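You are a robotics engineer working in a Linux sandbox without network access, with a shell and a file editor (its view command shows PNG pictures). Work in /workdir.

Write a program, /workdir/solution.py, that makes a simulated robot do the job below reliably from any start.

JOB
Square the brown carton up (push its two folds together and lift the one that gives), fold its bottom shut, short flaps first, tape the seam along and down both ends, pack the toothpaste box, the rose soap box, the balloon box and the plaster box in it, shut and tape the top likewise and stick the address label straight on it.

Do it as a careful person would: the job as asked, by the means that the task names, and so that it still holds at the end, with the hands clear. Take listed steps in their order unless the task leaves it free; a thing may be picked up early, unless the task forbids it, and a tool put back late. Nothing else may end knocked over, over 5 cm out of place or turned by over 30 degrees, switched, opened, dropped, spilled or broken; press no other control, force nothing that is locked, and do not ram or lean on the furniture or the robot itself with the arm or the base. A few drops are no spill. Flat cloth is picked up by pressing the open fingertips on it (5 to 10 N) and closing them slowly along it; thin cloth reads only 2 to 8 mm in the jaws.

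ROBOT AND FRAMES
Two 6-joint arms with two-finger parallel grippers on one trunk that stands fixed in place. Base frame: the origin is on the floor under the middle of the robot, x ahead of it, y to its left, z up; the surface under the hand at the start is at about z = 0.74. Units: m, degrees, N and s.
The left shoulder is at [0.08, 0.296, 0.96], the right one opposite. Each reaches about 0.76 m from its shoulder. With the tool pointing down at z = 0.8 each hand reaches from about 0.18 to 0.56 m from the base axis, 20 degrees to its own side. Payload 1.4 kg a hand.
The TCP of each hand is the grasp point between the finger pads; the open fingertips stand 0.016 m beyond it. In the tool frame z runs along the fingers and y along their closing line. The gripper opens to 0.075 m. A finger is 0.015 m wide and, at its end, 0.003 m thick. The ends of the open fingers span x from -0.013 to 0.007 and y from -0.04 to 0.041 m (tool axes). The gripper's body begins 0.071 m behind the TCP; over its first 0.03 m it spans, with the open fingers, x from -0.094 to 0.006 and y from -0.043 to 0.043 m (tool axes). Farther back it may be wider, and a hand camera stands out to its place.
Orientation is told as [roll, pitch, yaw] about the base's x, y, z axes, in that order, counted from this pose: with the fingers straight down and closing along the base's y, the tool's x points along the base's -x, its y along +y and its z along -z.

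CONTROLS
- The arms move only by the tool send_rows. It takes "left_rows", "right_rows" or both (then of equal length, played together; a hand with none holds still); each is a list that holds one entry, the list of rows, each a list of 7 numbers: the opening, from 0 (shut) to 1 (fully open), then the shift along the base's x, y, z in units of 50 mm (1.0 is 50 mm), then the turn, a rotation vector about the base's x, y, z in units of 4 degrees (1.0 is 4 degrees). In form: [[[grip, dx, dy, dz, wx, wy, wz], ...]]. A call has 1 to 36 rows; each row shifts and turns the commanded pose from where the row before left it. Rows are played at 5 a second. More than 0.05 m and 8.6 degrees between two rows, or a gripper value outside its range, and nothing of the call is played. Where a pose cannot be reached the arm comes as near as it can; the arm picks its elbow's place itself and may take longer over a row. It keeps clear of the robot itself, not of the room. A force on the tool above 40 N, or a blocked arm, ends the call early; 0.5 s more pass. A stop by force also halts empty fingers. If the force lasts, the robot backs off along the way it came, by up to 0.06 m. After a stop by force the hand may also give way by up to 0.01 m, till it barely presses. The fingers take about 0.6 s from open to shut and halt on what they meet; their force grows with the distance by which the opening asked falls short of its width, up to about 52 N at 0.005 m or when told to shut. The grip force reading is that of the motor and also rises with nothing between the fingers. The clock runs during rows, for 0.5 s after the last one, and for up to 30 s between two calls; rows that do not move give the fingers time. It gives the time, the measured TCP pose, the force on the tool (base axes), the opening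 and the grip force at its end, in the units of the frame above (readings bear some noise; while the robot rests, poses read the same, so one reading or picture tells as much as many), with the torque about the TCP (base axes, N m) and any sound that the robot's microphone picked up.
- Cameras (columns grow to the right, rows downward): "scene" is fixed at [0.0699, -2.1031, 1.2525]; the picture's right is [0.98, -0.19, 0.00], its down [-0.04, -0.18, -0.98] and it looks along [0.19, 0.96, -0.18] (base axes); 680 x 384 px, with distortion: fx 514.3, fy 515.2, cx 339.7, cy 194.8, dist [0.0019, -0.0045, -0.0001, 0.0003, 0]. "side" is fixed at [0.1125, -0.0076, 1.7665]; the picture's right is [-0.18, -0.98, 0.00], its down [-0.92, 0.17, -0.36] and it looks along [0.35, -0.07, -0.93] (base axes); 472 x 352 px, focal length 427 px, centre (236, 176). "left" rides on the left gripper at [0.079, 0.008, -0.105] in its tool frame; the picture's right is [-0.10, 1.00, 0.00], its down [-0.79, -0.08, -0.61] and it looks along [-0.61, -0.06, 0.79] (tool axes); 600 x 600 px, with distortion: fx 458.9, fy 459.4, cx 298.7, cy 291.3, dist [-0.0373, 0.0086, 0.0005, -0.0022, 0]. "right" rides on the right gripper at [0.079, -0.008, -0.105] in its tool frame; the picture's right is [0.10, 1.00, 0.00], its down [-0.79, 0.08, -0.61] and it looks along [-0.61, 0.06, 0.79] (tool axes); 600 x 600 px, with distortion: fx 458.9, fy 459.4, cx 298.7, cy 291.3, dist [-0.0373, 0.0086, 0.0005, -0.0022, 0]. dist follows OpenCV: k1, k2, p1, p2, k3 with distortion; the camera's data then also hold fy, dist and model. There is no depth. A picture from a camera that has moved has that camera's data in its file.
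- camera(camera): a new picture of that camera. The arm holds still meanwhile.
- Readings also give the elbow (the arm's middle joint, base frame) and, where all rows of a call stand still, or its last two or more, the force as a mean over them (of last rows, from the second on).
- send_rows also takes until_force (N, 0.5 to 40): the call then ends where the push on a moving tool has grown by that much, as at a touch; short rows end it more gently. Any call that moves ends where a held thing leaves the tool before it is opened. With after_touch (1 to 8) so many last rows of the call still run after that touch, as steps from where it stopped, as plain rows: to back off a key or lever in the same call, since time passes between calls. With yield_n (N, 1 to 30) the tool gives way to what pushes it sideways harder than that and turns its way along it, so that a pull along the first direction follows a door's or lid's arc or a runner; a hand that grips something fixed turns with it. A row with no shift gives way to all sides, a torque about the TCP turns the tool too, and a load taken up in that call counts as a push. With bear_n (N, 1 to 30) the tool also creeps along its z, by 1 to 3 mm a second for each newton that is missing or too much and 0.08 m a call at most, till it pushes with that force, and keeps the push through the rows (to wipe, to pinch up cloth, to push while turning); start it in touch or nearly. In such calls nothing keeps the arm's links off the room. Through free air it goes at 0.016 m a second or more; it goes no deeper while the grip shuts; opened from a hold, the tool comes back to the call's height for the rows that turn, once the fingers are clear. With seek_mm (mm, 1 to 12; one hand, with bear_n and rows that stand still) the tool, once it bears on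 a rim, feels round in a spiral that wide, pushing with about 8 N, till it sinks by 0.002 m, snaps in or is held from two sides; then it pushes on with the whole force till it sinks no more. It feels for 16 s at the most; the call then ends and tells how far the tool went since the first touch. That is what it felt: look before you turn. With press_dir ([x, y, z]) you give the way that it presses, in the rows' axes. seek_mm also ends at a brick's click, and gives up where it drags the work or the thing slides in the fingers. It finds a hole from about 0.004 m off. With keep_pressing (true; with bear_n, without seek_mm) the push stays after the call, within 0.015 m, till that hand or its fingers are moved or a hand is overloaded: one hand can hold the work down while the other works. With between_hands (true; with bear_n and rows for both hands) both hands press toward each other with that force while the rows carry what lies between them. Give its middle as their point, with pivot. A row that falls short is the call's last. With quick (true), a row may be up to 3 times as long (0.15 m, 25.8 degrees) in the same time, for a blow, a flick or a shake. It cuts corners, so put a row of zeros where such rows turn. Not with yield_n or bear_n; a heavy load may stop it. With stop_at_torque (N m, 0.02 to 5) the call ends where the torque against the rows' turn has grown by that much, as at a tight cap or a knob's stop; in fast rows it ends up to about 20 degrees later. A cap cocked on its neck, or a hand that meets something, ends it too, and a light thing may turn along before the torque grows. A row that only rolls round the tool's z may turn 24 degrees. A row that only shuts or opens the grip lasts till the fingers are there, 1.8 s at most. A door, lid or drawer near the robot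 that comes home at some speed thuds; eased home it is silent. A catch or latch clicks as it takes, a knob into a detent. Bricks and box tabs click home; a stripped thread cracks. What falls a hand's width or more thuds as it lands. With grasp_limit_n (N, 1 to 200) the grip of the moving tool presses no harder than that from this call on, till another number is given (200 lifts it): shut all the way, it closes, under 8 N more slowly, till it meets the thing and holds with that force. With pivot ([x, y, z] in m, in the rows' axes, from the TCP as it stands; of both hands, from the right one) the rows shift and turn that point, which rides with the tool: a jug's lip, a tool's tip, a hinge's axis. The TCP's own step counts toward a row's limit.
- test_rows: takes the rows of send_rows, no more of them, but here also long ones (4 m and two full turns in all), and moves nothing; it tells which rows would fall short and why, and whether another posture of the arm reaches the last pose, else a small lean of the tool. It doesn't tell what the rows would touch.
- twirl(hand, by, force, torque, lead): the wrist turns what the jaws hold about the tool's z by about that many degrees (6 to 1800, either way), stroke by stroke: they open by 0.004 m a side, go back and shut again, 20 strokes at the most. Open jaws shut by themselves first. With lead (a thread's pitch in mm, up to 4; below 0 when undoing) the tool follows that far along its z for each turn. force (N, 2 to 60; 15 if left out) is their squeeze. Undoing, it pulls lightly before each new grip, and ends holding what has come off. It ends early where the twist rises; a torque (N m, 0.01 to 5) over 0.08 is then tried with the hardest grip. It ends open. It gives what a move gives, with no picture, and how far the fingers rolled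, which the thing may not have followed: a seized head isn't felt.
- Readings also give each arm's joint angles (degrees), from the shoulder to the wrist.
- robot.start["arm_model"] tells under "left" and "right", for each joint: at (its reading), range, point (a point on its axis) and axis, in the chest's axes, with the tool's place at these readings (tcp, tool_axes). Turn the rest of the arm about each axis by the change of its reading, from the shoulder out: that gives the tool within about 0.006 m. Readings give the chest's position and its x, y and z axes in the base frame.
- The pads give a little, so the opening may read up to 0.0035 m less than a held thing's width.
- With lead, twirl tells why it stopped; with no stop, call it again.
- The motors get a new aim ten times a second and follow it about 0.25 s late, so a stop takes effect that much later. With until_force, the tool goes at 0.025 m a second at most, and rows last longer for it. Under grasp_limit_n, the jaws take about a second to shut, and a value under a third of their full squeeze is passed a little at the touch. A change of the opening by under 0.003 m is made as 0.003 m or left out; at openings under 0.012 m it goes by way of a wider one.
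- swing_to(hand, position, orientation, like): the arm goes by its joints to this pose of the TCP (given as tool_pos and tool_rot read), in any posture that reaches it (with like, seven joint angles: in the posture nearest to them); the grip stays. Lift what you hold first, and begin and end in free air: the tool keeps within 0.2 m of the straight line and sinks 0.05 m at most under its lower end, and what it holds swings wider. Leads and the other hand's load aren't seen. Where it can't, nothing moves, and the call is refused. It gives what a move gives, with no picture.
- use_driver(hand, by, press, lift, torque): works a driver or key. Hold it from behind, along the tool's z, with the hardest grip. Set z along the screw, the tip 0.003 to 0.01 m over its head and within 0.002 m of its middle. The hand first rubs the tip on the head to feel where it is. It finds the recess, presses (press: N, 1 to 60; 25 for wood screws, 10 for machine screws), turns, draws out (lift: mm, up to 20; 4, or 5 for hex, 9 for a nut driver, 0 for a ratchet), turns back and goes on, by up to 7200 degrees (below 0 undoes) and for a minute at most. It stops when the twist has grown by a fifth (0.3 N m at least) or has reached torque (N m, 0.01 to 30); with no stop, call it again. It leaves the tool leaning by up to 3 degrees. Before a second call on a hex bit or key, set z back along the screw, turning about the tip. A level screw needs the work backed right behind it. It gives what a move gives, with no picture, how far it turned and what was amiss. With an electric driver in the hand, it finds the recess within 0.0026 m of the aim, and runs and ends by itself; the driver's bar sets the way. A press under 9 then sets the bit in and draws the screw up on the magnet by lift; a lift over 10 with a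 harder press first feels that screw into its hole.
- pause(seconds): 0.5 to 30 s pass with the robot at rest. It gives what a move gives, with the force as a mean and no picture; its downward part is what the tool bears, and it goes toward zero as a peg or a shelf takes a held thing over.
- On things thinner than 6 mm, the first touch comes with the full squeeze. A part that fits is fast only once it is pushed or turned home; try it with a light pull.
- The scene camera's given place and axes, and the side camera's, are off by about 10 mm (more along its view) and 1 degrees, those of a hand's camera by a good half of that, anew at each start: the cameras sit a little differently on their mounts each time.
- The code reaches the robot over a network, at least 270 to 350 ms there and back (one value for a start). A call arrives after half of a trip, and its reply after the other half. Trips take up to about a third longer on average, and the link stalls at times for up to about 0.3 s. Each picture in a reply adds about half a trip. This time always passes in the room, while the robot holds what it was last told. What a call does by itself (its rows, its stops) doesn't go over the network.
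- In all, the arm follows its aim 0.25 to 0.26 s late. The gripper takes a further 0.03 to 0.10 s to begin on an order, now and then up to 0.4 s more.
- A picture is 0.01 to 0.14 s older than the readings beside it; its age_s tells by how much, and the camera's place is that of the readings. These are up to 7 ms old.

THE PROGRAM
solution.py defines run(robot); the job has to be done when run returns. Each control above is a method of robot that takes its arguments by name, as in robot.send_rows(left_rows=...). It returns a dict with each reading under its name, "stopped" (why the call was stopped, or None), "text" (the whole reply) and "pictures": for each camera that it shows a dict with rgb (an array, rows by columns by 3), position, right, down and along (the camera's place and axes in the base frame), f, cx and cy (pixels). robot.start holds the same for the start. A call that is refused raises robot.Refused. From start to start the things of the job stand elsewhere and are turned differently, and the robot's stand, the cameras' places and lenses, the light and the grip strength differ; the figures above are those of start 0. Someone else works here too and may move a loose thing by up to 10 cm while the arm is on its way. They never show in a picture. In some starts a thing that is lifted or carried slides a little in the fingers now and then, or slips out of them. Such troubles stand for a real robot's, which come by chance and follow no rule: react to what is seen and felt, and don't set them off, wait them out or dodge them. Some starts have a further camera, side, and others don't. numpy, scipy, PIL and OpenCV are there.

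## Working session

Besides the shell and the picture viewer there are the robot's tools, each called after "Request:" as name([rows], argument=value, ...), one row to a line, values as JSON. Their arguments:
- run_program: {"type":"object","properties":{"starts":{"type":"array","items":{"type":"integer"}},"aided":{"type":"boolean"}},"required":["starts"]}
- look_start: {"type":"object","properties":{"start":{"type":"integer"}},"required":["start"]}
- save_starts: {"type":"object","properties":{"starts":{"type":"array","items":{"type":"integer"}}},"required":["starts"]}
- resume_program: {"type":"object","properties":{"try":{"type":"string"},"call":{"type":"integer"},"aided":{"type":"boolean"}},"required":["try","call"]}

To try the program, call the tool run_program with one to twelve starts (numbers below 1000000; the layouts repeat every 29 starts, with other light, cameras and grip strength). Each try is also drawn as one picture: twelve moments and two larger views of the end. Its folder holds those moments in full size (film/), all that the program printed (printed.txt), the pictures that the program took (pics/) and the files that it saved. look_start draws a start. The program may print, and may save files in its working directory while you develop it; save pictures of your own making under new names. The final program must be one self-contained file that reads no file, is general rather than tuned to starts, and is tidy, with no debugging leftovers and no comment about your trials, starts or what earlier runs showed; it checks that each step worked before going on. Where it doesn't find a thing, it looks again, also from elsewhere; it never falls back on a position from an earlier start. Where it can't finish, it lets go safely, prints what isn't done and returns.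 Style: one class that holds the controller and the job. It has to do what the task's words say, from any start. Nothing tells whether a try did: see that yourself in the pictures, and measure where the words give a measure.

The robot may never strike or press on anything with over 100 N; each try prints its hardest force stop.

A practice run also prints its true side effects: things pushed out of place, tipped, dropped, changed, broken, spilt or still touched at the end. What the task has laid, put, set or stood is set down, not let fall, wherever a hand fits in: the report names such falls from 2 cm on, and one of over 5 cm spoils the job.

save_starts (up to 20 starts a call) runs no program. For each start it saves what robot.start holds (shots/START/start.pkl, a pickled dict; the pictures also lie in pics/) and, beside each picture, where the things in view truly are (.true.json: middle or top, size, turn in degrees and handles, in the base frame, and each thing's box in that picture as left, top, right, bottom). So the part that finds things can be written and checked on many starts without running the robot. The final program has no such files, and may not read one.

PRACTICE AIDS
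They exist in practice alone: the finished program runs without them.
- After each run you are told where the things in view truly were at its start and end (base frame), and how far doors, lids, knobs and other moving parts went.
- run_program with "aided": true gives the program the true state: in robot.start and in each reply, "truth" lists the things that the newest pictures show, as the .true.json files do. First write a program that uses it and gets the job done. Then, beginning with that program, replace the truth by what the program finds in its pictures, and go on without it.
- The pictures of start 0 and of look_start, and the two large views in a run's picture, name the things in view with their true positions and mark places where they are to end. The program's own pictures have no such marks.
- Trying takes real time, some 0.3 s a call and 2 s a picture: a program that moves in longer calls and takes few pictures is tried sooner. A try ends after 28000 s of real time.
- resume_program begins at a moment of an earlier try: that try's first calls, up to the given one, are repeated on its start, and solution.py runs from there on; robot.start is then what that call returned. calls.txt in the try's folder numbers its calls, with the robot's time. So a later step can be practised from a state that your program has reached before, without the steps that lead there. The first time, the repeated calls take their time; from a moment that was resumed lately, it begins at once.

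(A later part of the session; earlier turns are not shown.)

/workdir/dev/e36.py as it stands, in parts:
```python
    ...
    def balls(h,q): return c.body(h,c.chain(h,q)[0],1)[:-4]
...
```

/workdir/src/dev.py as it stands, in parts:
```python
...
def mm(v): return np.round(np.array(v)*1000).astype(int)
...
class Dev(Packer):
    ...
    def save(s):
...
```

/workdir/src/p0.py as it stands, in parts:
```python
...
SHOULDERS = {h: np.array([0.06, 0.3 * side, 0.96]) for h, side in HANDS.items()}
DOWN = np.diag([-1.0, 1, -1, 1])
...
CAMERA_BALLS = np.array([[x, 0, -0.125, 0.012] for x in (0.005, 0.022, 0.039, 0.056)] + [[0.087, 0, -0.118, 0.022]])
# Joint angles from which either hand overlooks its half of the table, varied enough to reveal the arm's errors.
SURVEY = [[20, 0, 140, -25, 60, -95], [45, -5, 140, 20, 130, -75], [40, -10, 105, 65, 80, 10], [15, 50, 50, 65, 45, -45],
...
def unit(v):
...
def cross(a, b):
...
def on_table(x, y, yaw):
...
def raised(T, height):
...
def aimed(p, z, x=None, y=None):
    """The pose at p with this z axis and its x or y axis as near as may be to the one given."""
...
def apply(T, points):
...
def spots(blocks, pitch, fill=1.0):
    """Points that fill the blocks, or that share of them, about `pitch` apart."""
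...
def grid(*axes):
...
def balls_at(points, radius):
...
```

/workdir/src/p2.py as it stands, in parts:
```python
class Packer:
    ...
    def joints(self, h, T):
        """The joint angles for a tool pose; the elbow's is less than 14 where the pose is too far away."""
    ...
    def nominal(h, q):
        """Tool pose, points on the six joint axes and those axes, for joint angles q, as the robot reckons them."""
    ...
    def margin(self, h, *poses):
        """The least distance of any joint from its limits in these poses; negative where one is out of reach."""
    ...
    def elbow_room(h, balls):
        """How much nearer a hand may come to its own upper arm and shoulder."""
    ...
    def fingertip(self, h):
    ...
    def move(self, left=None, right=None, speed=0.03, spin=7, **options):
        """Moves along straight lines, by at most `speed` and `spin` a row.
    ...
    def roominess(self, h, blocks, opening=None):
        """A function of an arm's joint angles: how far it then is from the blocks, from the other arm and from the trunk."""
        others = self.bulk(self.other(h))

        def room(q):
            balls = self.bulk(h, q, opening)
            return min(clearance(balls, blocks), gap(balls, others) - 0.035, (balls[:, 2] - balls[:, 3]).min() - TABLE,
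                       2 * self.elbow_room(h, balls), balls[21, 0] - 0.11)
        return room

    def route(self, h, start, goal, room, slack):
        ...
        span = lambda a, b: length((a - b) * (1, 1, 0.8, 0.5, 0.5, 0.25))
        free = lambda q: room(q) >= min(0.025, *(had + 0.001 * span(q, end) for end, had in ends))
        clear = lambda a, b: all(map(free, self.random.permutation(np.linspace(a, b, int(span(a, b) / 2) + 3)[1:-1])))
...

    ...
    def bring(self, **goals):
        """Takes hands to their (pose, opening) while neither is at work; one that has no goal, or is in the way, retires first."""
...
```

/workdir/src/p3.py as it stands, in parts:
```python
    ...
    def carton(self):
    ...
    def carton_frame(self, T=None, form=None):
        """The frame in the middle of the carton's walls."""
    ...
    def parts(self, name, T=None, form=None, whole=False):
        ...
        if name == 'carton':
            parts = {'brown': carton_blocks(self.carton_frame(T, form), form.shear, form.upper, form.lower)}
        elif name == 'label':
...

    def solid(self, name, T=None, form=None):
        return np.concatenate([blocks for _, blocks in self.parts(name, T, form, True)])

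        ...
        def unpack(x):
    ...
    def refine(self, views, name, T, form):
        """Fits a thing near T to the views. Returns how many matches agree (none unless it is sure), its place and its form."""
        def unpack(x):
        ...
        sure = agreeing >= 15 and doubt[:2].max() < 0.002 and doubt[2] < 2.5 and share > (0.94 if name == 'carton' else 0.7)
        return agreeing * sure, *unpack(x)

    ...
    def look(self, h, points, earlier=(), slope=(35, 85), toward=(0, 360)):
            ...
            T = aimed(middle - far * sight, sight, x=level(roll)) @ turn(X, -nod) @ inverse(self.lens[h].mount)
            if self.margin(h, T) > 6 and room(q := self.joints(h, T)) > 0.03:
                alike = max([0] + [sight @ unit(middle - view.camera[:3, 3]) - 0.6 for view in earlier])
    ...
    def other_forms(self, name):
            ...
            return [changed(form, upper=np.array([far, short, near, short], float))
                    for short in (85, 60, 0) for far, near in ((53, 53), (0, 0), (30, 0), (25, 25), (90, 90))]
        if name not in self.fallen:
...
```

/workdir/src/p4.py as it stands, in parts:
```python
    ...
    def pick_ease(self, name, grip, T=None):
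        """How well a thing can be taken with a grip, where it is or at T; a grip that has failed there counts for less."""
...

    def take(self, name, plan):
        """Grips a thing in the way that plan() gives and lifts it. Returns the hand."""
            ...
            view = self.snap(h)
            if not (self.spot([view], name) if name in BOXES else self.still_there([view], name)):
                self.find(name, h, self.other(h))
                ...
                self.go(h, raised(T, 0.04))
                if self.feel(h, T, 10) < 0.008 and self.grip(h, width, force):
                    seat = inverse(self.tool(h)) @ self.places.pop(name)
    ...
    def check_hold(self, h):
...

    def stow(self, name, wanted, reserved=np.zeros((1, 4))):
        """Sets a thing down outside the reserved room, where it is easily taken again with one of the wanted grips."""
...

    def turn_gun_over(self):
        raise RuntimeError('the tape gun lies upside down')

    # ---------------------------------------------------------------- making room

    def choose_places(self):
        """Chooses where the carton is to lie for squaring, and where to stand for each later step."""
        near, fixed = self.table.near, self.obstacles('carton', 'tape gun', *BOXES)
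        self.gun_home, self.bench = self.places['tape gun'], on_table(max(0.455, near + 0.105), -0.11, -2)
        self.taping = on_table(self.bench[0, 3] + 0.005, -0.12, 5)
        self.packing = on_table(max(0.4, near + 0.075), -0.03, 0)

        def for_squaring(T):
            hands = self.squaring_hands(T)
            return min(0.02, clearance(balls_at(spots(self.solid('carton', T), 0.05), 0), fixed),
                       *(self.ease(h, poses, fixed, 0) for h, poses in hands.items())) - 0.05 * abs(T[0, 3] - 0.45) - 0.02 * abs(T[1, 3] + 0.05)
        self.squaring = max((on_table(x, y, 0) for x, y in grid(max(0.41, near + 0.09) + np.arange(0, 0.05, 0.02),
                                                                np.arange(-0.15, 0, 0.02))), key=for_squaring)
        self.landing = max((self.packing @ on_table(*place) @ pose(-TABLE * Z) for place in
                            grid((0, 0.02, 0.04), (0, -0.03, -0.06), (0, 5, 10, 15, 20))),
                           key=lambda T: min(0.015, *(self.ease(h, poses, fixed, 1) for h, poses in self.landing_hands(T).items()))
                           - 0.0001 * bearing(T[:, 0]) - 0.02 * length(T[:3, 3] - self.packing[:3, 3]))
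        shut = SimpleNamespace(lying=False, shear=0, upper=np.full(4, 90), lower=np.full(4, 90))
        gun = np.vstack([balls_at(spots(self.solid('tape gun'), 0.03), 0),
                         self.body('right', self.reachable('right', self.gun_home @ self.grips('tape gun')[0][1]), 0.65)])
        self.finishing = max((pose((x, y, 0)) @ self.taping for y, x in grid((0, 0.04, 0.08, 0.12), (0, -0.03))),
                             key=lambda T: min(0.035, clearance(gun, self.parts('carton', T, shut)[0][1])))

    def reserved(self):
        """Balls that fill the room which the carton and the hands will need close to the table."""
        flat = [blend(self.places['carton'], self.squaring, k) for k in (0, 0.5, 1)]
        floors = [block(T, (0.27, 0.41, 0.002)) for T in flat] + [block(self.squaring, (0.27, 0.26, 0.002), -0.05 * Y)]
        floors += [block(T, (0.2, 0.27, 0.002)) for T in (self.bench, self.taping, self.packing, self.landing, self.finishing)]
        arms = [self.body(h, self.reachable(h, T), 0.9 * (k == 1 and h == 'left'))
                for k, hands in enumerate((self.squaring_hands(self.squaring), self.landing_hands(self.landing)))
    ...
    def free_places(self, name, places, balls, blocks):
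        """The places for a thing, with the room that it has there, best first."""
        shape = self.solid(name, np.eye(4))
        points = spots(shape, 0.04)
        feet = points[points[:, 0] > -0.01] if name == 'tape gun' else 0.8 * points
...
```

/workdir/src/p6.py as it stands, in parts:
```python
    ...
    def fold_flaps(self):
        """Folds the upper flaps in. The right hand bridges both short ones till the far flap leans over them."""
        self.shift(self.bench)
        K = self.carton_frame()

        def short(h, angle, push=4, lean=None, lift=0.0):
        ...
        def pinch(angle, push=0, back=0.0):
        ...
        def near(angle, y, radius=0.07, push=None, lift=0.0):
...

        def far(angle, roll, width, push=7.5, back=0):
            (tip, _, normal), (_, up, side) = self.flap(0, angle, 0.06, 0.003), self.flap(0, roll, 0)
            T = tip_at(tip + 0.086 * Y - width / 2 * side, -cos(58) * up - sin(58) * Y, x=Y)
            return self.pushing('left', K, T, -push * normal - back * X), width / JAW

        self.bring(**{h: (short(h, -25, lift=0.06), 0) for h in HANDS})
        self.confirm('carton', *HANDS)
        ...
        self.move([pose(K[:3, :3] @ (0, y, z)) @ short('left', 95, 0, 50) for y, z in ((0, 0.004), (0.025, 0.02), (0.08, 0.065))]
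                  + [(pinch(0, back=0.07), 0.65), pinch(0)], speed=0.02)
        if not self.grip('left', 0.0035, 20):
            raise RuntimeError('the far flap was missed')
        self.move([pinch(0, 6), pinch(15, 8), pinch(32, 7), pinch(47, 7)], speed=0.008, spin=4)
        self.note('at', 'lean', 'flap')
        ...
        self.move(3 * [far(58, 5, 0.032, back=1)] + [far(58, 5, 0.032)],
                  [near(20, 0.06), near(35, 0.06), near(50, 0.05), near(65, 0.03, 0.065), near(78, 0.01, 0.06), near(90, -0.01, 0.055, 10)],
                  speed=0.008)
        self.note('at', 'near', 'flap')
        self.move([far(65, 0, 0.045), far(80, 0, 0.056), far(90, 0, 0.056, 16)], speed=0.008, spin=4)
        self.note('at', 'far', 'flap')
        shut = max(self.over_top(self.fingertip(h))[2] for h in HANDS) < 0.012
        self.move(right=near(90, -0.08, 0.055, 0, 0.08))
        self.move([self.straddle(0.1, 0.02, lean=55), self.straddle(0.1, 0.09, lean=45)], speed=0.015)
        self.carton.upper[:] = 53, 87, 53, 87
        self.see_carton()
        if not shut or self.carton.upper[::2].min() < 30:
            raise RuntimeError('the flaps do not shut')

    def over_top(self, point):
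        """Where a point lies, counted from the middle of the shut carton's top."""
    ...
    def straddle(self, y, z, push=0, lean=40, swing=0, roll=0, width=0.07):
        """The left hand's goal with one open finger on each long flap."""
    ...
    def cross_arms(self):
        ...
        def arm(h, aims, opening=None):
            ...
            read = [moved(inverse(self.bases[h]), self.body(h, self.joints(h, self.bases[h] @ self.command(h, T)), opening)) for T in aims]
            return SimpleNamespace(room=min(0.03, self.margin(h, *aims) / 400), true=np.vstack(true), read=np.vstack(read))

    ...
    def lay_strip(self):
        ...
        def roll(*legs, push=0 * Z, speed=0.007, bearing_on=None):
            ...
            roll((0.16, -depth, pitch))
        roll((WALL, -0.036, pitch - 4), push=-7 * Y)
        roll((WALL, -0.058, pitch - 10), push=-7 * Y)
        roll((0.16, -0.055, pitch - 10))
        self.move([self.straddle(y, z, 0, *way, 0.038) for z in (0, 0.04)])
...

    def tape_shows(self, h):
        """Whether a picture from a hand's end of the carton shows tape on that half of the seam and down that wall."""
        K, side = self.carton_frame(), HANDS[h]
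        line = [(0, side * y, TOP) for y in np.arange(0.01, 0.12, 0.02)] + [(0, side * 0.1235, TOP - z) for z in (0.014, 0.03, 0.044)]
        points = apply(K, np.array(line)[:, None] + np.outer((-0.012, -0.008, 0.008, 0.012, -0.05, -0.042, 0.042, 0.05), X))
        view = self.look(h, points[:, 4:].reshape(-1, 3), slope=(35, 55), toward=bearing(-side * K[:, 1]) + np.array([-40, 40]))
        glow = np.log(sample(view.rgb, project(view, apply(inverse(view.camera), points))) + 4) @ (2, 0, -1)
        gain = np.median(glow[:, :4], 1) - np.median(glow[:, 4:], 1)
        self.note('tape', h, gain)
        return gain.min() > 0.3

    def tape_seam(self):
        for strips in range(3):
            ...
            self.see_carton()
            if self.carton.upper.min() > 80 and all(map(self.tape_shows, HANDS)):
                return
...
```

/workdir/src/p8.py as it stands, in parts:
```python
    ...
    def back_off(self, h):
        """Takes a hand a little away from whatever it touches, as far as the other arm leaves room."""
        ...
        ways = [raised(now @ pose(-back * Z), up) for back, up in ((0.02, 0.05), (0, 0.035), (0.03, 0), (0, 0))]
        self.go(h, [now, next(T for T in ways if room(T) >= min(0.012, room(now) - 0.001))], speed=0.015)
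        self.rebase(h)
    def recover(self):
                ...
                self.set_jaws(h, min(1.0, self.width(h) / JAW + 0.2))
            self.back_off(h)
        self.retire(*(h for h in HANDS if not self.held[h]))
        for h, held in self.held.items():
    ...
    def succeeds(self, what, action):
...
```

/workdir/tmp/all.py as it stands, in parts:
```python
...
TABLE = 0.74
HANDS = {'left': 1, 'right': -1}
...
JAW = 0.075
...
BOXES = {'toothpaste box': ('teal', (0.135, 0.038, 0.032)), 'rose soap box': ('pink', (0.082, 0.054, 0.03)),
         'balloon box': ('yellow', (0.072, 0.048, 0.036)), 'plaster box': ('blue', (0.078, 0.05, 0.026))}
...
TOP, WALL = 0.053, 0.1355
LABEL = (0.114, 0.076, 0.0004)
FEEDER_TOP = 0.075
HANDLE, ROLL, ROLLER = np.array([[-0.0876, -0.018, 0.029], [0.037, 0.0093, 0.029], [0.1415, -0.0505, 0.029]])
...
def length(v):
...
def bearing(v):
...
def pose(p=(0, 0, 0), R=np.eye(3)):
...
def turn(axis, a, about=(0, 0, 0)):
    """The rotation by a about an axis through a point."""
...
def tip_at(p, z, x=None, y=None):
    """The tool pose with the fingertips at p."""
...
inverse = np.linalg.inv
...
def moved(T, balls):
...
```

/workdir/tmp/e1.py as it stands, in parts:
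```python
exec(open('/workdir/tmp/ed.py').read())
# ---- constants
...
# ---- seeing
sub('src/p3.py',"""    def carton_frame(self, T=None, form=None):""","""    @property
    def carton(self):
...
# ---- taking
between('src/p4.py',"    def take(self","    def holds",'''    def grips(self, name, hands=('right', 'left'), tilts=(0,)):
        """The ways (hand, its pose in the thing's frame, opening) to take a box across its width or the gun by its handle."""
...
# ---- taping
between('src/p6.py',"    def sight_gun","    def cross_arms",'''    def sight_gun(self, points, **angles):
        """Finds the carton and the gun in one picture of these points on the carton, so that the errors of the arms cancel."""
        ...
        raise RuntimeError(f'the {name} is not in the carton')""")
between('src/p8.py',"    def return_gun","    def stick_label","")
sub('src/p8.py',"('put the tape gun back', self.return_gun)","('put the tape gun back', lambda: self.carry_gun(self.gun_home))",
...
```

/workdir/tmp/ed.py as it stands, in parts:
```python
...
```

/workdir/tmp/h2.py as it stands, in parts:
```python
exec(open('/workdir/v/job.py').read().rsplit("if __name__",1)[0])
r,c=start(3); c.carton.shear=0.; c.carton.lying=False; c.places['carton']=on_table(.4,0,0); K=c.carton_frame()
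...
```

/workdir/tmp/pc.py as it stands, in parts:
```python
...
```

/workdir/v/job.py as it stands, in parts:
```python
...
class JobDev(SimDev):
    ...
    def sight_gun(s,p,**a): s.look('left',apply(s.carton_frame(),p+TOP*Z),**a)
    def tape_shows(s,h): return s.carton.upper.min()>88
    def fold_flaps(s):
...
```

View /workdir/tmp/m.png

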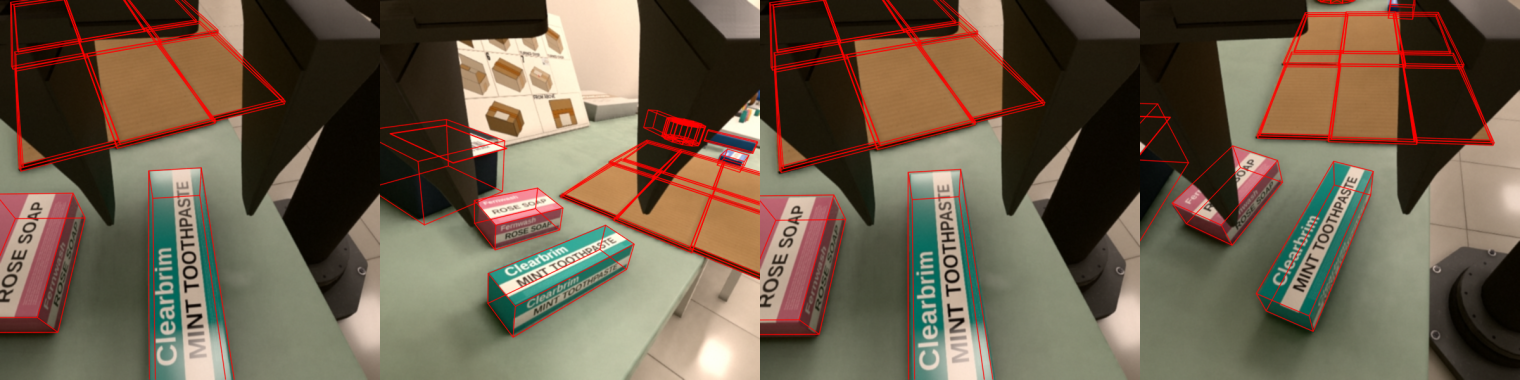

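```bash
cd /workdir && grep -E "cross|roll \[1[3-6]" runs/082_start10/log.txt | cut -c1-120 | head -11; cat > tmp/q6.py <<'EOF'
exec(open('/workdir/v/see.py').read().split("if __name__")[0])
c=load(sys.argv[1]); a,b=map(int,sys.argv[2:4])
for i,(n,m,kw,r) in enumerate(c.robot.R):
    if a<=n<=b and m=='send_rows':
        c.robot.sync(c,i); c.reading=r
        B={h:moved(inverse(c.bases[h]),c.body(h,c.motors(h),c.width(h)/JAW)) for h in HANDS}; L,R=B.values()
        D=length(L[:,None,:3]-R[:,:3])-L[:,3:]-R[:,3]; k=np.unravel_index(D.argmin(),D.shape)
        print(n,[h[0] for h in kw if 'rows' in h],'gap',mm(D.min()),tuple(map(int,k)),mm(L[k[0],:3]),mm(R[k[1],:3]),c.motors('left').round().astype(int),c.motors('right').round().astype(int),'REF' if 'other arm' in r['text'] else '')
EOF
python3 tmp/q6.py 082_start10 226 238;  python3 tmp/q6.py 082_start10 297 312; for k in 3 9 11; do grep -h " tape [lr]" runs/082_start$k/log.txt; done
```

```text
   #194 cross 82 [ 0. 50. 60.  0.] 30
   #225 roll [145  12] miss [  2  16 -25] [-1 -2 -4] rip true [ -1 165 -23] C[6 7]-0.7
   #227 roll [150 -12] miss [-4 -5  4] [ 0 -4 -3] true [ -7 144 -18] C[6 7]-0.7
   #261 cross 82 [ 0. 50. 60.  0.] 30
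   #292 roll [145  12] miss [  3  26 -29] [-1  0 -5] rip true [ -2 173 -20] C[ 5 11]-0.4
   #294 roll [150 -12] miss [-3  3  3] [ 0 -4 -3] true [-10 152  -8] C[ 5 11]-0.4
227 ['r'] gap 92 (38, 22) [ 205  363 1081] [ 262  230 1040] [-24 -26 116  40  90   0] [ 69  65  60 -37 154 -86] 
229 ['l'] gap 88 (9, 26) [ 201   98 1191] [ 186   30 1077] [ 61 -12  80  75 123 -86] [ 69  65  60 -37 154 -86] 
231 ['l'] gap 65 (28, 25) [ 256   23 1196] [ 173   -3 1101] [ 55  35  69  25 114  22] [ 69  65  60 -37 154 -86] 
232 ['l'] gap 46 (28, 25) [ 257   19 1169] [ 173   -3 1101] [ 55  36  77  17 113  23] [ 69  65  60 -37 154 -86] REF
236 ['l'] gap 47 (28, 25) [ 258   20 1169] [ 173   -3 1101] [ 55  36  77  17 113  23] [ 69  65  60 -37 154 -86] 
237 ['l'] gap 59 (38, 24) [ 263  -50 1004] [ 153  -57 1070] [ 56  32  71  39 111  24] [ 69  65  60 -37 154 -86] 
238 ['r'] gap 57 (28, 25) [ 247   29 1205] [ 171  -13 1120] [ 56  32  70  39 111  24] [ 69  62  60 -34 154 -86] 
298 ['l'] gap 68 (28, 25) [ 248   30 1202] [ 166   -3 1105] [ 55  32  72  25 114  22] [ 70  66  55 -24 155 -81] 
299 ['l'] gap 49 (28, 25) [ 252   27 1172] [ 166   -3 1105] [ 55  33  80  18 112  23] [ 70  66  55 -24 155 -81] REF
303 ['l'] gap 49 (28, 25) [ 252   27 1172] [ 166   -3 1105] [ 55  33  80  17 112  23] [ 70  66  55 -24 155 -81] 
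304 ['l'] gap 55 (38, 24) [ 252  -38 1004] [ 147  -55 1069] [ 56  30  75  39 111  23] [ 70  66  55 -24 155 -81] 
305 ['r'] gap 55 (28, 26) [ 239   36 1207] [ 176   23 1108] [ 56  30  75  39 111  23] [ 70  62  53 -18 155 -81] 
306 ['l'] gap 23 (38, 24) [ 236  -81 1074] [ 145  -62 1085] [ 62  20  74  29 120  27] [ 70  62  53 -18 155 -81] REF
310 ['l'] gap 24 (38, 24) [ 237  -80 1076] [ 145  -63 1086] [ 61  20  73  29 120  27] [ 70  62  53 -18 155 -81] 
311 ['l'] gap 24 (38, 24) [ 238  -80 1079] [ 145  -63 1086] [ 61  20  73  30 120  27] [ 70  62  53 -18 155 -81] REF
   [ 270  800 -700  510] cart tape labe toot rose ball plas
   #271 tape left [ -1   3   2   3   6  16 104 115 119]
   #348 tape left [104 106 111 112 116 121 112 118 129]
   #350 tape right [120 125 125 130 130 135 101  86  87]
   #595 tape left [ 78  84  84  89  98 103 154 159 177]
   #597 tape right [ 98 102 104 111 112 116 143 127 130]
   [ 300  800 -640  560] cart tape labe toot rose ball plas
   #248 tape left [ 90  87  82  75  63  59 151 147 147]
   #250 tape right [106 110 115 121 124 128 120 110 107]
   #493 tape left [ 94  95 101 102 115 123 143 162   3]
   #568 tape left [ 30  10   8  14  14  29 107 104 102]
   #585 tape left [116 114 117 119 121 126 151 148 137]
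   #587 tape right [114 117 119 122 126 127 109 104 102]
   [ 340  800 -550  650] cart tape labe toot rose plas ball
   #255 tape left [ 84  89  95  95  99 101 151 160 171]
   #257 tape right [ 95  97 100 101  97  88  62  48  42]
   #504 tape left [ 47  45  43  36  41  89 174 166 161]
   #506 tape right [122 127 123 112  95  80  66  56  67]
```

```bash
cd /workdir && cat > tmp/q7.py <<'EOF'
import pickle,glob,sys,re
exec(open('/workdir/src/p0.py').read()); exec(open('/workdir/src/p2.py').read())
def segs(h,q):
    T,(s0,s,e,f,w,_),ax=Packer.nominal(h,q); k=e+.06*cross(unit(f-e),ax[1])
    return {'up':(s,e),'ek':(e,k),'kf':(k,f),'ef':(e,f),'fw':(f,w),'wm':(w,w+.06*HANDS[h]*ax[4]),'hand':(w,apply(T,(-.044,0,-.07))),'fing':(apply(T,(-.044,0,-.07)),T[:3,3]),'cam':(apply(T,(0,0,-.125)),apply(T,(.087,0,-.118)))}
def dist(a,b):
    t=np.linspace(0,1,25)[:,None]; return length((a[0]+t*(a[1]-a[0]))[:,None]-(b[0]+t*(b[1]-b[0]))).min()
ref=[];ok=[]
for d in sorted(glob.glob('/workdir/runs/0[6-9]*')):
    try: f=open(d+'/replies.pkl','rb')
    except OSError: continue
    last=None
    while True:
        try: n,m,kw,r=pickle.load(f)
        except Exception: break
        if m!='send_rows': continue
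        q={h:np.delete(r[h+'_joint angles'],2) for h in HANDS}; S={h:segs(h,q[h]) for h in HANDS}
        if dist(S['left']['hand'],S['right']['hand'])>.45: continue
        D={(a,b):dist(S['left'][a],S['right'][b]) for a in S['left'] for b in S['right']}
        (ref if 'other arm' in r['text'] else ok).append((d[14:],n,D))
pickle.dump((ref,ok),open('/workdir/tmp/aa.pkl','wb'))
lo={k:min(D[k] for _,_,D in ok) for k in ok[0][2]}; lo={k:min(v,lo[k[::-1]]) for k,v in lo.items()}
print(len(ok),len(ref)); seen=set()
for d,n,D in ref:
    b=sorted(D,key=lambda k:D[k]-lo[k])[:3]; key=(d,b[0])
    if key not in seen: seen.add(key); print(d,n,*[f'{k[0]}-{k[1]} {D[k]*1000:.0f}/{lo[k]*1000:.0f}' for k in b])
EOF
time python3 tmp/q7.py
```

```text
3232 36
078_start3 455 fing-ek 142/159 hand-ek 122/134 hand-kf 122/134
080_start0 203 up-hand 110/109 up-wm 79/79 up-fing 182/181
080_start0 219 up-wm 79/79 up-hand 109/109 up-fing 181/181
080_start13 203 up-hand 110/109 up-wm 79/79 up-fing 185/181
080_start6 359 up-fing 182/181 up-wm 80/79 up-hand 114/109
080_start8 224 up-fing 181/181 up-wm 80/79 up-hand 114/109
081_start4 365 kf-kf 99/98 ef-kf 78/77 fw-kf 133/130
081_start4 558 fw-kf 129/130 kf-kf 98/98 ef-kf 79/77
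082_start10 232 ef-ek 114/115 fw-kf 141/130 fw-ek 143/132
082_start10 306 fw-ek 130/132 wm-kf 132/134 hand-ek 132/134
082_start10 311 cam-up 94/94 cam-ek 94/94 cam-kf 109/108
082_start10 321 cam-kf 108/108 cam-up 95/94 cam-ek 95/94
real	0m11.259s
user	0m11.268s
sys	0m0.113s
```

```bash
cd /workdir && python3 - <<'EOF'
import pickle
ref,ok=pickle.load(open('tmp/aa.pkl','rb')); seen=set()
K=[('ef','ef'),('ef','up'),('ef','ek'),('kf','kf'),('kf','ek'),('fw','up'),('fw','ef'),('hand','up'),('hand','ef'),('hand','ek'),('hand','hand'),('cam','up'),('cam','ek'),('cam','ef'),('wm','up')]
f=lambda D,k:min(D[k],D[k[::-1]])*1000
print(' '*16,*[f'{a[:2]}-{b[:2]}' for a,b in K]); print('least ok        ',*[f'{min(f(D,k) for _,_,D in ok):5.0f}' for k in K])
for d,n,D in ref:
    key=(d,n//70 if d!='082_start10' else min(n,311))
    if key not in seen: seen.add(key); print(f'{d:12}{n:4}',*[f'{f(D,k):5.0f}' for k in K])
EOF
```

```text
                 ef-ef ef-up ef-ek kf-kf kf-ek fw-up fw-ef ha-up ha-ef ha-ek ha-ha ca-up ca-ek ca-ef wm-up
least ok           101   104   115    98   104   106   134   109   160   134   130    94    94    89    79
078_start3   455   243   194   184   184   184   160   181   160   165   122   274   218   167   214   152
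080_start0   203   206   148   197   201   184   110   214   110   215   215   347   163   215   175    79
080_start0   211   206   147   198   203   183   110   214   110   215   215   349   163   212   175    79
080_start13  203   200   143   194   200   177   110   210   110   212   212   352   163   222   185    79
080_start13  211   201   143   195   203   178   110   211   110   213   213   356   163   216   185    79
080_start6   359   195   151   196   197   175   114   198   114   199   199   339   165   211   184    80
080_start8   224   203   150   200   204   179   114   212   114   213   213   353   164   220   187    80
081_start4   365   108   158   136    99   139   162   149   190   176   190   296   189   189   160   177
081_start4   558   109   162   136    98   138   172   145   192   173   191   291   195   195   157   178
082_start10  232   131   151   114   110   120   160   161   169   186   185   346   184   185   175   148
082_start10  299   130   146   121   112   126   146   161   160   184   184   347   180   181   172   145
082_start10  306   173   162   138   139   140   161   172   170   172   132   361    93    93    92   162
082_start10  311   175   161   142   143   144   160   176   169   176   136   361    94    94    93   161
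```

```bash
cd /workdir && python3 tmp/pc.py 082_start3 271 >/dev/null; cp tmp/m.png tmp/a.png; python3 tmp/pc.py 082_start9 493 568 >/dev/null; python3 -c "
from PIL import Image
a,b=Image.open('tmp/a.png'),Image.open('tmp/m.png'); m=Image.new('RGB',(a.width+b.width,a.height)); m.paste(a,(0,0)); m.paste(b,(a.width,0)); m.save('tmp/m.png')"; awk '/== 12/,/tape left/' runs/082_start9/log.txt | grep -E "roll \[1[3-6]" | cut -c1-120; for k in 3 9 10 11; do grep -E "roll \[ ?(-136|-112|  0|90|136) " runs/082_start$k/log.txt | sed -E 's/.*true \[ *(-?[0-9]+) .*/\1/' | tr '\n' ' '; echo; done
```

```text
   #456 roll [145  12] miss [  1  30 -35] [-1 -3 -3] rip true [ -4 168 -23] C[ 0 -1]1.9
   #458 roll [150 -12] miss [-3  8 -6] [-1 -2 -4] true [ -6 149 -16] C[ 0 -1]1.9
   #464 roll [148 -17] miss [-1  0 -3] [ 1  2 -6] true [  9 152 -17] C[-1  3]2.4
   #466 roll [142 -17] miss [ 1  0 -1] [ 0  2 -6] true [ 10 147 -14] C[-1  3]2.4
   #468 roll [136 -17] miss [-4 -6  4] [ 1  8 -6] rip true [  5 137 -11] C[-1  3]2.4
   #470 roll [136 -36] miss [-1 -6  8] [ 0  9 -5] rip true [ 10 138 -24] C[-1  3]2.4
   #472 roll [136 -58] miss [ 1 -7 14] [-1  9 -2] true [ 12 138 -40] C[-1  3]2.4
   #474 roll [160 -55] miss [2 0 3] [ 1  4 -5] true [ 12 163 -48] C[-1  3]2.4
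3 -4 -6 -9 4 -8 -7 -3 1 -2 1 5 11 -1 4 3 9 4 5 -4 -4 -15 -13 -10 
3 1 5 2 6 -10 -3 -3 11 8 11 8 -2 5 10 12 10 6 7 2 -4 -13 -13 -10 
-2 -2 -4 -10 -2 -4 -12 -10 -17 -4 
-3 -4 -8 -12 0 3 5 5 15 8 10 0 -4 -22 -17 -18 
```

View /workdir/tmp/m.png

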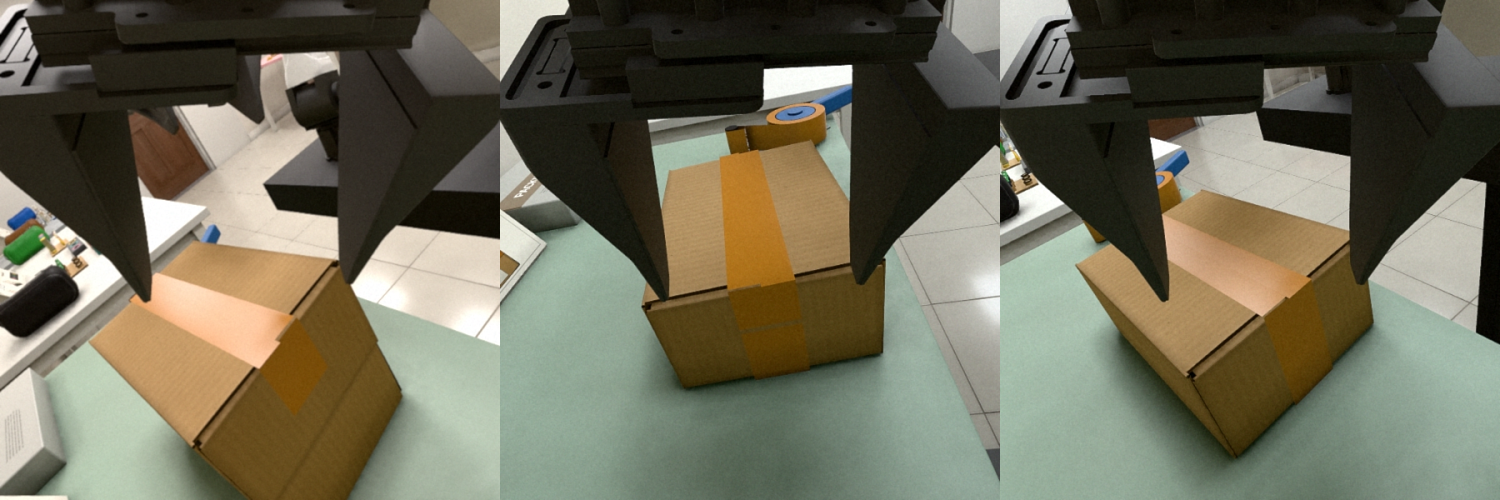

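```bash
cd /workdir && for k in 11 3; do awk '/== 12/,/tape left/' runs/082_start$k/log.txt | sed -n '/roll \[145/,$p' | grep -E "roll|gauge|carton" | cut -c1-120 | head -9; done; awk '/== 5/,/tape left/' runs/082_start11/log.txt | grep -E "gauge" | cut -c1-100;  python3 v/see.py 082_start11 $(awk '/== 12/,/tape left/' runs/082_start11/log.txt | grep gauge | sed -E 's/ *#([0-9]+).*/\1/') >/dev/null
```

```text
   #467 roll [145  12] miss [  3  32 -33] [-2 -5 -3] true [ -7 178 -19] C[-11   1]3.1
   #469 roll [150 -12] miss [-5  6 -5] [-1 -4 -3] true [-13 158 -14] C[-11   1]3.1
   #472 carton [ 466 -108] 9 err [-9 -1]2.9 sd 0.5 0.2 n 229 ev 1.00
   #472 gauge [1 0 5] [ 2.1 -1.7  0.3] sd [0.6 2.6 0.9] [0.9 0.5 1.4] 73
   #475 roll [148 -17] miss [-4  1  0] [ 1  2 -5] true [-23 149 -13] C[-9 -1]2.9
   #477 roll [142 -17] miss [-2 -1  1] [ 1  3 -5] true [-21 143 -13] C[-9 -1]2.9
   #479 roll [136 -17] miss [-5 -5  3] [ 0  6 -5] rip true [-22 135 -10] C[-9 -1]2.9
   #481 roll [136 -36] miss [ 0 -6  7] [ 0 12 -5] rip true [-17 135 -25] C[-9 -1]2.9
   #483 roll [136 -58] miss [-1 -5  4] [ 0 10 -5] rip true [-18 135 -51] C[-9 -1]2.9
   #558 roll [145  12] miss [  1  28 -31] [ 0  1 -5] rip true [ -8 169 -21] C[10  0]2.5
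   #560 roll [150 -12] miss [-2  4 -2] [ 0 -2 -4] true [-12 149 -16] C[10  0]2.5
   #563 carton [ 447 -114] 4 err [ 7 -1]2.3 sd 0.5 0.3 n 206 ev 1.00
   #563 gauge [ 8  0 -1] [ 1.1  0.8 -0.2] sd [0.9 2.  2. ] [0.8 1.1 1. ] 58
   #566 roll [148 -17] miss [-2 -1  1] [ 2  4 -7] true [-11 149 -16] C[ 7 -1]2.3
   #568 roll [142 -17] miss [-1 -1  0] [ 2  4 -6] true [-12 146 -19] C[ 7 -1]2.3
   #570 roll [136 -17] miss [-7 -7  2] [ 1  8 -4] rip true [-15 136 -17] C[ 7 -1]2.3
   #572 roll [136 -36] miss [-4 -7  4] [ 0  8 -4] rip true [-13 135 -33] C[ 7 -1]2.3
   #574 roll [136 -58] miss [ 1 -8  6] [ 0 10 -2] rip true [-10 136 -54] C[ 7 -1]2.3
   #189 gauge [-1 -1  3] [-3.9 -2.6 -0.9] sd [2.  2.7 1.1] [0.5 0.6 1.3] 126
   #222 gauge [ 1  0 -5] [0.  1.8 0. ] sd [0.8 1.6 2.2] [1.1 1.2 1.3] 36
```

View /workdir/tmp/m.png

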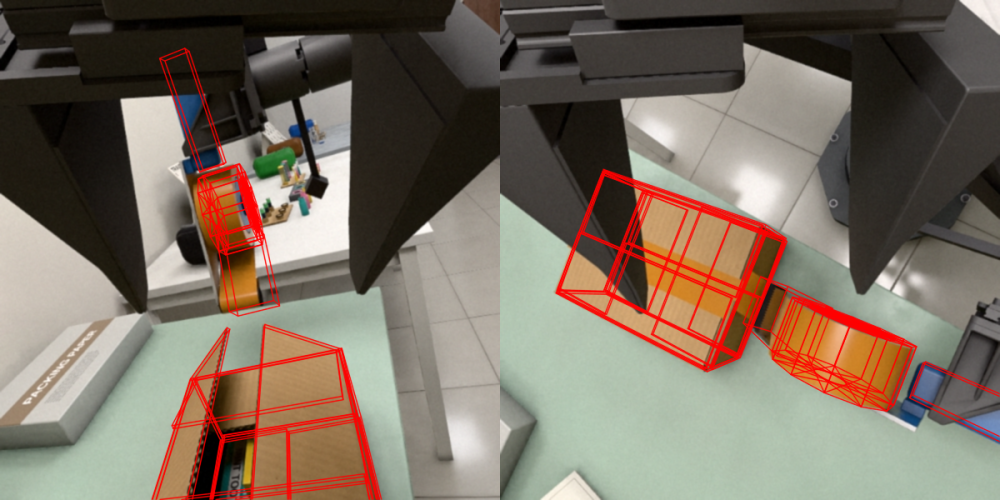

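```bash
cd /workdir && cat > tmp/e2.py <<'EOF'
exec(open('/workdir/tmp/ed.py').read())
sub('src/p2.py',"""            return min(clearance(balls, blocks), gap(balls, others) - 0.035, (balls[:, 2] - balls[:, 3]).min() - TABLE,
                       2 * self.elbow_room(h, balls), balls[21, 0] - 0.11)""",
"""            return np.array([clearance(balls, blocks), gap(balls, others) - 0.035, (balls[:, 2] - balls[:, 3]).min() - TABLE,
                             2 * self.elbow_room(h, balls), balls[21, 0] - 0.11])""",
"how far it then is from the blocks, from the other arm and from the trunk.","its distances from the blocks, the other arm, the table, itself and the trunk.",
"free = lambda q: room(q) >= min(0.025, *(had + 0.001 * span(q, end) for end, had in ends))",
"free = lambda q: (room(q) >= np.min([had + 0.001 * span(q, end) for end, had in ends], 0, initial=0.025)).all()")
sub('src/p3.py',"room(q := self.joints(h, T)) > 0.03","room(q := self.joints(h, T)).min() > 0.03")
between('src/p3.py',"            parts = {'brown'","    def solid",'''            parts = [('brown', carton_blocks(self.carton_frame(T, form), form.shear, form.upper, form.lower))]
        elif name == 'label':
            parts = [('white', [block(T, LABEL, FEEDER_TOP * Z)]), ('black', [block(T, (0.118, 0.12, 0.074), (0.0265, 0, 0.037))])]
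        elif name == 'tape gun':
            T = T @ turn(X, form, 0.029 * Z) @ turn(Y, form / 40, ROLL)
            parts = [('orange', disc(T, 0.0533, 0.051, ROLL)), ('blue', [block(T, (0.128, 0.019, 0.03), HANDLE)]),
                     (None if form else 'blue', disc(T, 0.0367, 0.002, ROLL + 0.0245 * Z)),
                     (None, [block(T @ pose((0.112, -0.024, 0.029)) @ turn(Z, -38), (0.1, 0.036, 0.056))])]
        else:
            parts = [(BOXES[name][0], [block(T, form, form[2] / 2 * Z)])]
        return [(colour, np.array(blocks)) for colour, blocks in parts if colour or whole]

''')
sub('src/p3.py',"Returns how many matches agree (none unless it is sure), its place and its form.","Returns the worth of the fit (zero unless it is sure), its place and its form.",
"return agreeing * sure, *unpack(x)","return agreeing * share ** 2 * sure, *unpack(x)",
"((53, 53), (0, 0), (30, 0), (25, 25), (90, 90))","((53, 53), (25, 53), (0, 0), (25, 0), (90, 90))")
sub('src/p4.py',"if not (self.spot([view], name) if name in BOXES else self.still_there([view], name)):","if not (name in BOXES and self.spot([view], name) or self.still_there([view], name)):")
sub('src/p6.py',"room=min(0.03, self.margin(h, *aims) / 400)","room=min(0.055, 0.03 + self.margin(h, *aims) / 400)",
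"""        roll((WALL, -0.036, pitch - 4), push=-7 * Y)
        roll((WALL, -0.058, pitch - 10), push=-7 * Y)
        roll((0.16, -0.055, pitch - 10))""","""        trim[2] -= 0.7 * roll((WALL, -0.036, pitch - 4), push=-7 * Y)[2]
        roll((WALL, -0.06, pitch - 10), push=-7 * Y)
        roll((0.16, -0.05, pitch - 10))""",
"def tape_shows(self, h):","def tape_shows(self, h, depth):","for z in (0.014, 0.03, 0.044)]","for z in (0.016, 0.034, depth)]",
"""        glow = np.log(sample(view.rgb, project(view, apply(inverse(view.camera), points))) + 4) @ (2, 0, -1)
        gain = np.median(glow[:, :4], 1) - np.median(glow[:, 4:], 1)
        self.note('tape', h, gain)
        return gain.min() > 0.3""","""        colours = np.log(sample(view.rgb, project(view, apply(inverse(view.camera), points))) + 4)
        contrast = length(np.median(colours[:, :4] - colours[:, 4:], 1))
        self.note('tape', h, contrast)
        return contrast.min() > 0.17""",
"all(map(self.tape_shows, HANDS))","all(self.tape_shows(h, 0.054 if strips == 1 else 0.034) for h in HANDS)")
sub('src/p8.py',"min(0.012, room(now) - 0.001)","min(0.05, room(now) - 0.001)","""            self.back_off(h)
""","""            self.succeeds(f'back the {h} hand off', lambda: self.back_off(h))
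""")
# ---- folding
s=open('/workdir/src/p6.py').read()
i=s.index("        self.bring(**{h: (short(h, -25"); j=s.index("        self.note('at', 'near', 'flap')\n")
body=s[i:j]
body=body.replace("(pinch(0, back=0.07), 0.65), pinch(0)]","(pinch(leaning, back=0.07), 0.65), pinch(leaning)]").replace("[pinch(0, 6), pinch(15, 8), pinch(32, 7), pinch(47, 7)]","[pinch(max(a, leaning), push) for a, push in ((0, 6), (15, 8), (32, 7), (47, 7))]")
body=body.replace(", near(90, -0.01, 0.055, 10)],",", near(90, -0.01, 0.055, 10)],")
head=s[:i].replace("""        self.shift(self.bench)
        K = self.carton_frame()
""","""        self.see_carton()
        if self.carton.upper[2] < 30:
            self.shift(self.bench, seen=True)
        K, leaning = self.carton_frame(), self.carton.upper[0]
""").replace("""        def far(angle, roll, width, push=7.5, back=0):
            (tip, _, normal), (_, up, side) = self.flap(0, angle, 0.06, 0.003), self.flap(0, roll, 0)
            T = tip_at(tip + 0.086 * Y""","""        def far(angle, roll, width, push=7.5, back=0, radius=0.06, y=0.086):
            (tip, _, normal), (_, up, side) = self.flap(0, angle, radius, 0.003), self.flap(0, roll, 0)
            T = tip_at(tip + y * Y""")
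k=s.index("        self.move(right=near(90, -0.08, 0.055, 0, 0.08))"); m=s.index("    def over_top")
new=head+"        def fold_three():\n"+''.join('    '+l if l.strip() else l for l in body.splitlines(True))+'''
        if self.carton.upper[2] < 30:
            fold_three()
            self.move(right=near(90, -0.01, 0.055, 24), speed=0.008)
        else:
            behind = lambda angle, push=0, y=0.06: far(angle, 0, 0, push, radius=0.07, y=y)
            self.bring(left=behind(leaning - 25, y=0.16), right=(near(30, -0.02, lift=0.05), 0))
            self.confirm('carton', *HANDS)
            self.move(right=[near(35, -0.02), near(55, -0.02, 0.065), near(78, -0.02, 0.06), near(90, -0.02, 0.055, 24)], speed=0.01)
            self.move([behind(leaning - 25), *(behind(a, 6) for a in np.linspace(leaning, 62, 4))], speed=0.01)
            self.move(far(62, 0, 0.03))
        self.note('at', 'near', 'flap')
        self.move([far(68, 0, 0.045, radius=0.068), far(80, 0, 0.056, radius=0.066), far(90, 0, 0.056, 16)], speed=0.008, spin=4)
        self.note('at', 'far', 'flap')
        tips = [self.over_top(self.fingertip(h)) for h in HANDS]
        shut = tips[0][0] < 0.016 and max(tip[2] for tip in tips) < 0.012
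        self.move(right=[near(90, -0.01, 0.055, 0), near(90, -0.08, 0.055, 0, 0.08)])
        self.move([self.straddle(0.1, 0.02, lean=55), self.straddle(0.1, 0.09, lean=45)], speed=0.015)
        self.carton.upper[:] = 53 if shut else 25, 87, 53, 87
        self.see_carton()
        if self.carton.upper[::2].min() < 38:
            raise RuntimeError('the flaps do not shut')

'''+s[m:]
open('/workdir/src/p6.py','w').write(new)
sub('v/job.py',"def tape_shows(s,h):","def tape_shows(s,h,d):")
EOF
python3 tmp/e2.py && ./mk.sh dev/f1.py && cat > tmp/t1.py <<'EOF'
exec(open('/workdir/v/see.py').read().split("if __name__")[0])
for run,ns,truth in (('082_start1',(80,82),'566 -341 7 up'),('082_start1',(95,97),''),('080_start26',(229,231),'485 -589 127 over'),('080_start26',(231,233),''),('080_start26',(229,233),'')):
    c=load(run); V=[c.view(i) for i,x in enumerate(c.robot.R) if x[1]=='camera' and x[0] in ns]
    if 'carton' in vars(c): c.forms['carton']=vars(c)['carton']
    c.forms['tape gun']=0; c.fallen={'tape gun'}; c.note=lambda n,T,d,a,s: print('   ',mm(T[:2,3]),round(bearing(T[:,0])),a,'%.2f'%s,end='')
    print(c.spot(V,'tape gun',True,[180]),c.forms['tape gun'],truth)
EOF
python3 tmp/t1.py; cat > tmp/t2.py <<'EOF'
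exec(open('/workdir/v/see.py').read().split("if __name__")[0])
import glob
for d in ('082_start3','082_start9','082_start11','082_start4','081_start5','081_start7'):
    L=re.findall(r'#(\d+) tape (left|right)',open(f'/workdir/runs/{d}/log.txt').read()); c=load(d)
    for n,h in L[:5]:
        v=c.view([i for i,x in enumerate(c.robot.R) if x[1]=='camera' and x[0]==int(n)][0])
        if 'carton' in vars(c): c.forms['carton']=vars(c)['carton']
        c.look=lambda *a,**k: v; c.note=lambda _,h,g: print(d,n,h[0],np.round(g*100).astype(int)); c.tape_shows(h,.054)
EOF
python3 tmp/t2.py
```

```text
    [ 576 -344] 7 267 0.95    [ 575 -338] 26 91 0.61True 0 566 -341 7 up
    [ 574 -345] 7 214 0.94    [ 574 -341] 30 91 0.65True 0 
    [ 498 -589] 104 72 0.45    [ 493 -589] 126 78 0.80True 180 485 -589 127 over
    [ 497 -585] 104 49 0.46    [ 492 -587] 125 65 0.77True 180 
    [ 489 -589] 97 99 0.50    [ 489 -588] 127 129 0.71True 180 
082_start3 271 l [64 59 52 53 58 41 89 89 95]
082_start3 348 l [ 92  94  96 103 101 104  87  83 118]
082_start3 350 r [109 115 114 114 116 123  76  63  65]
082_start3 595 l [ 65  70  75  77  82  95 121 138 101]
082_start3 597 r [ 84  90  92  97 104 103 121 109  98]
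082_start9 248 l [ 74  70  72  59  54  36 105 116 125]
082_start9 250 r [ 96  96 103 104 109 118  94  91  86]
082_start9 493 l [ 80  84  92  92 104 114 129 116 118]
082_start9 568 l [80 38 29 37 32 18 84 76 78]
082_start9 585 l [105 110 106 107 102 106 123 115  78]
082_start11 255 l [ 72  78  82  88  86  88 138 136 145]
082_start11 257 r [88 86 86 90 77 76 37 20 20]
082_start11 504 l [ 38  30  32  23  28  91 132 137 111]
082_start11 506 r [114 125 110 108  86  70  47  33  70]
082_start4 298 l [154 173  43  45  72 108   8   8  12]
082_start4 395 l [ 67  70  49  34 102  74   2   5   5]
082_start4 412 l [ 13 105  17  16  16  77   7   6   9]
082_start4 493 l [ 22  18  32  13 139 128  14   7  14]
082_start4 585 l [200  19  19  10  70   9  11   7   5]
081_start5 237 l [ 75  74  73  82  86 113  99   2   5]
081_start5 239 r [107 100 102 101  96  98  86  82  72]
081_start5 514 l [ 93 102 102 101  99  99   8   7  10]
081_start5 587 l [100 106 100 103 101 103 100  90  66]
081_start5 589 r [120 116 114 110 106 104  32  25  55]
081_start7 237 l [58 55 49 41 34 29 11  9 10]
081_start7 268 l [ 96  94 103 105 101 111   7  11  11]
081_start7 300 l [106 106 108 108 104 101   7   8   6]
081_start7 332 l [89 91 97 97 98 99  5  4  7]
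```

```bash
cd /workdir && cat > tmp/e3.py <<'EOF'
exec(open('/workdir/tmp/ed.py').read())
between('src/p6.py',"        view = self.look(h, points[:, 4:]","    def tape_seam",'''        taped, views = False, []
        for _ in range(2):
            views.append(view := self.look(h, points[:, 4:].reshape(-1, 3), views, (35, 55), bearing(-side * K[:, 1]) + np.array([-40, 40])))
            colours = np.log(sample(view.rgb, project(view, apply(inverse(view.camera), points))) + 4)
            contrast = np.median(colours[:, :4] - colours[:, 4:], 1)
            taped |= np.maximum(contrast @ (2, 0, -1), length(contrast)) > 0.25
            self.note('tape', h, np.maximum(contrast @ (2, 0, -1), length(contrast)))
            if taped.all():
                return True
        return False

''')
sub('src/p6.py',"Whether a picture from a hand's end of the carton shows tape on that half of the seam and down that wall.","Whether a hand sees tape, orange or glaring, on its half of the seam and this far down its end of the carton.")
between('src/p4.py',"    def turn_gun_over","    # ---------------------------------------------------------------- making room",'''    def turn_gun_over(self):
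        """Lifts the gun by its handle's end, so lightly that it swings in the fingers, and lays it down on its other side."""
        name, end, nose = 'tape gun', HANDLE - 0.047 * X, np.array([0.155, 0, 0.01])
        hand = lambda way, lean=0: turn(Y, lean) @ turn(Z, way) @ DOWN
        grips = [(h, pose((end[0], -end[1], 0.02)) @ hand(way, lean), 0.65) for lean in (0, 20, -20) for way in (0, 180) for h in HANDS]
        start = self.places[name]
        h = self.take(name, lambda: max(grips, key=lambda grip: min(0.005, self.pick_ease(name, grip))), 16)
        held, upright = self.held[h], aimed(self.aim[h][:3, 3], -Z, x=self.aim[h][:3, 0])
        toward = unit((SHOULDERS[h] + 0.33 * X - upright[:3, 3]) * (1, 1, 0))
        self.go(h, [pose(0.13 * Z + 0.02 * toward) @ upright, pose(0.28 * Z + 0.08 * toward) @ upright], speed=0.015)
        self.set_jaws(h, 0, grasp_limit_n=200)
        self.check_hold(h)
        way = 180 * (start[:3, 0] @ upright[:3, 0] < 0)
        held.pose = inverse(hand(way)) @ turn(Y, 102) @ pose(-end)
        held.balls = balls_at(spots(self.solid(name, np.eye(4), 0), 0.03, 0.9), 0.02)
        arc = [pose(apply(turn(Y, a, nose), end)) @ hand(way, max(0, a - 45) - 25 * (a > 45)) for a in (68, 55, 40, 25, 12, 0)]
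        blocks = self.obstacles()
        places = grid(np.arange(0.3, 0.66, 0.04), HANDS[h] * np.arange(0, 0.61, 0.04), range(0, 360, 20))
        places = [place for place in places if self.margin(h, *(on_table(*place) @ np.array(arc[::5]))) > 5]
        rated = [(min(room, 0.03, self.ease(h, T @ np.array(arc), blocks, 0.6)), T) for room, T in self.free_places(name, places, NOWHERE, blocks)]
        if not rated:
            raise RuntimeError('there is no room to turn the tape gun over')
        held.origin = place = max(rated, key=lambda entry: entry[0])[1]
        self.travel(h, raised(place @ arc[0], 0.06))
        self.feel(h, raised(place @ arc[0], -0.02), 4)
        self.set_jaws(h, 0, grasp_limit_n=12)
        self.note('at', 'on its nose', 'gun')
        self.go(h, [place @ H for H in arc[1:]], speed=0.012)
        self.places[name], self.forms[name], self.held[h] = place, 0, None
        self.set_jaws(h, 0.65)
        self.go(h, raised(self.aim[h], 0.08))
        self.fallen.add(name)

''')
sub('src/p4.py',"def take(self, name, plan):","def take(self, name, plan, squeeze=None):","self.grip(h, width, force):","self.grip(h, width, squeeze or force):",
"reserved=np.zeros((1, 4))):","reserved=NOWHERE):","        shape = self.solid(name, np.eye(4))\n        points = spots(shape, 0.04)","        shape = self.solid(name, np.eye(4), None if name in BOXES else 0)\n        points = spots(shape, 0.04)")
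sub('src/p0.py',"# Joint angles from which","NOWHERE = np.zeros((1, 4))\n# Joint angles from which")
EOF
python3 tmp/e3.py; python3 - <<'EOF'
exec(open('/workdir/src/p0.py').read())
# check of the senses: lifted by its end, the flipped gun turns by +78 about the place's y; in the hand's frame that is a right-side-up gun of the opposite heading at +102
F=turn(Y,78)@turn(X,180); G=turn(Z,180)@turn(Y,102); print(np.abs(F-G).max().round(6))
print(DOWN[:3,0], tip_at((0,0,0),-Z,x=X)[:3,0])
EOF
```

```text
0.0
[-1.  0.  0.] [1. 0. 0.]
```

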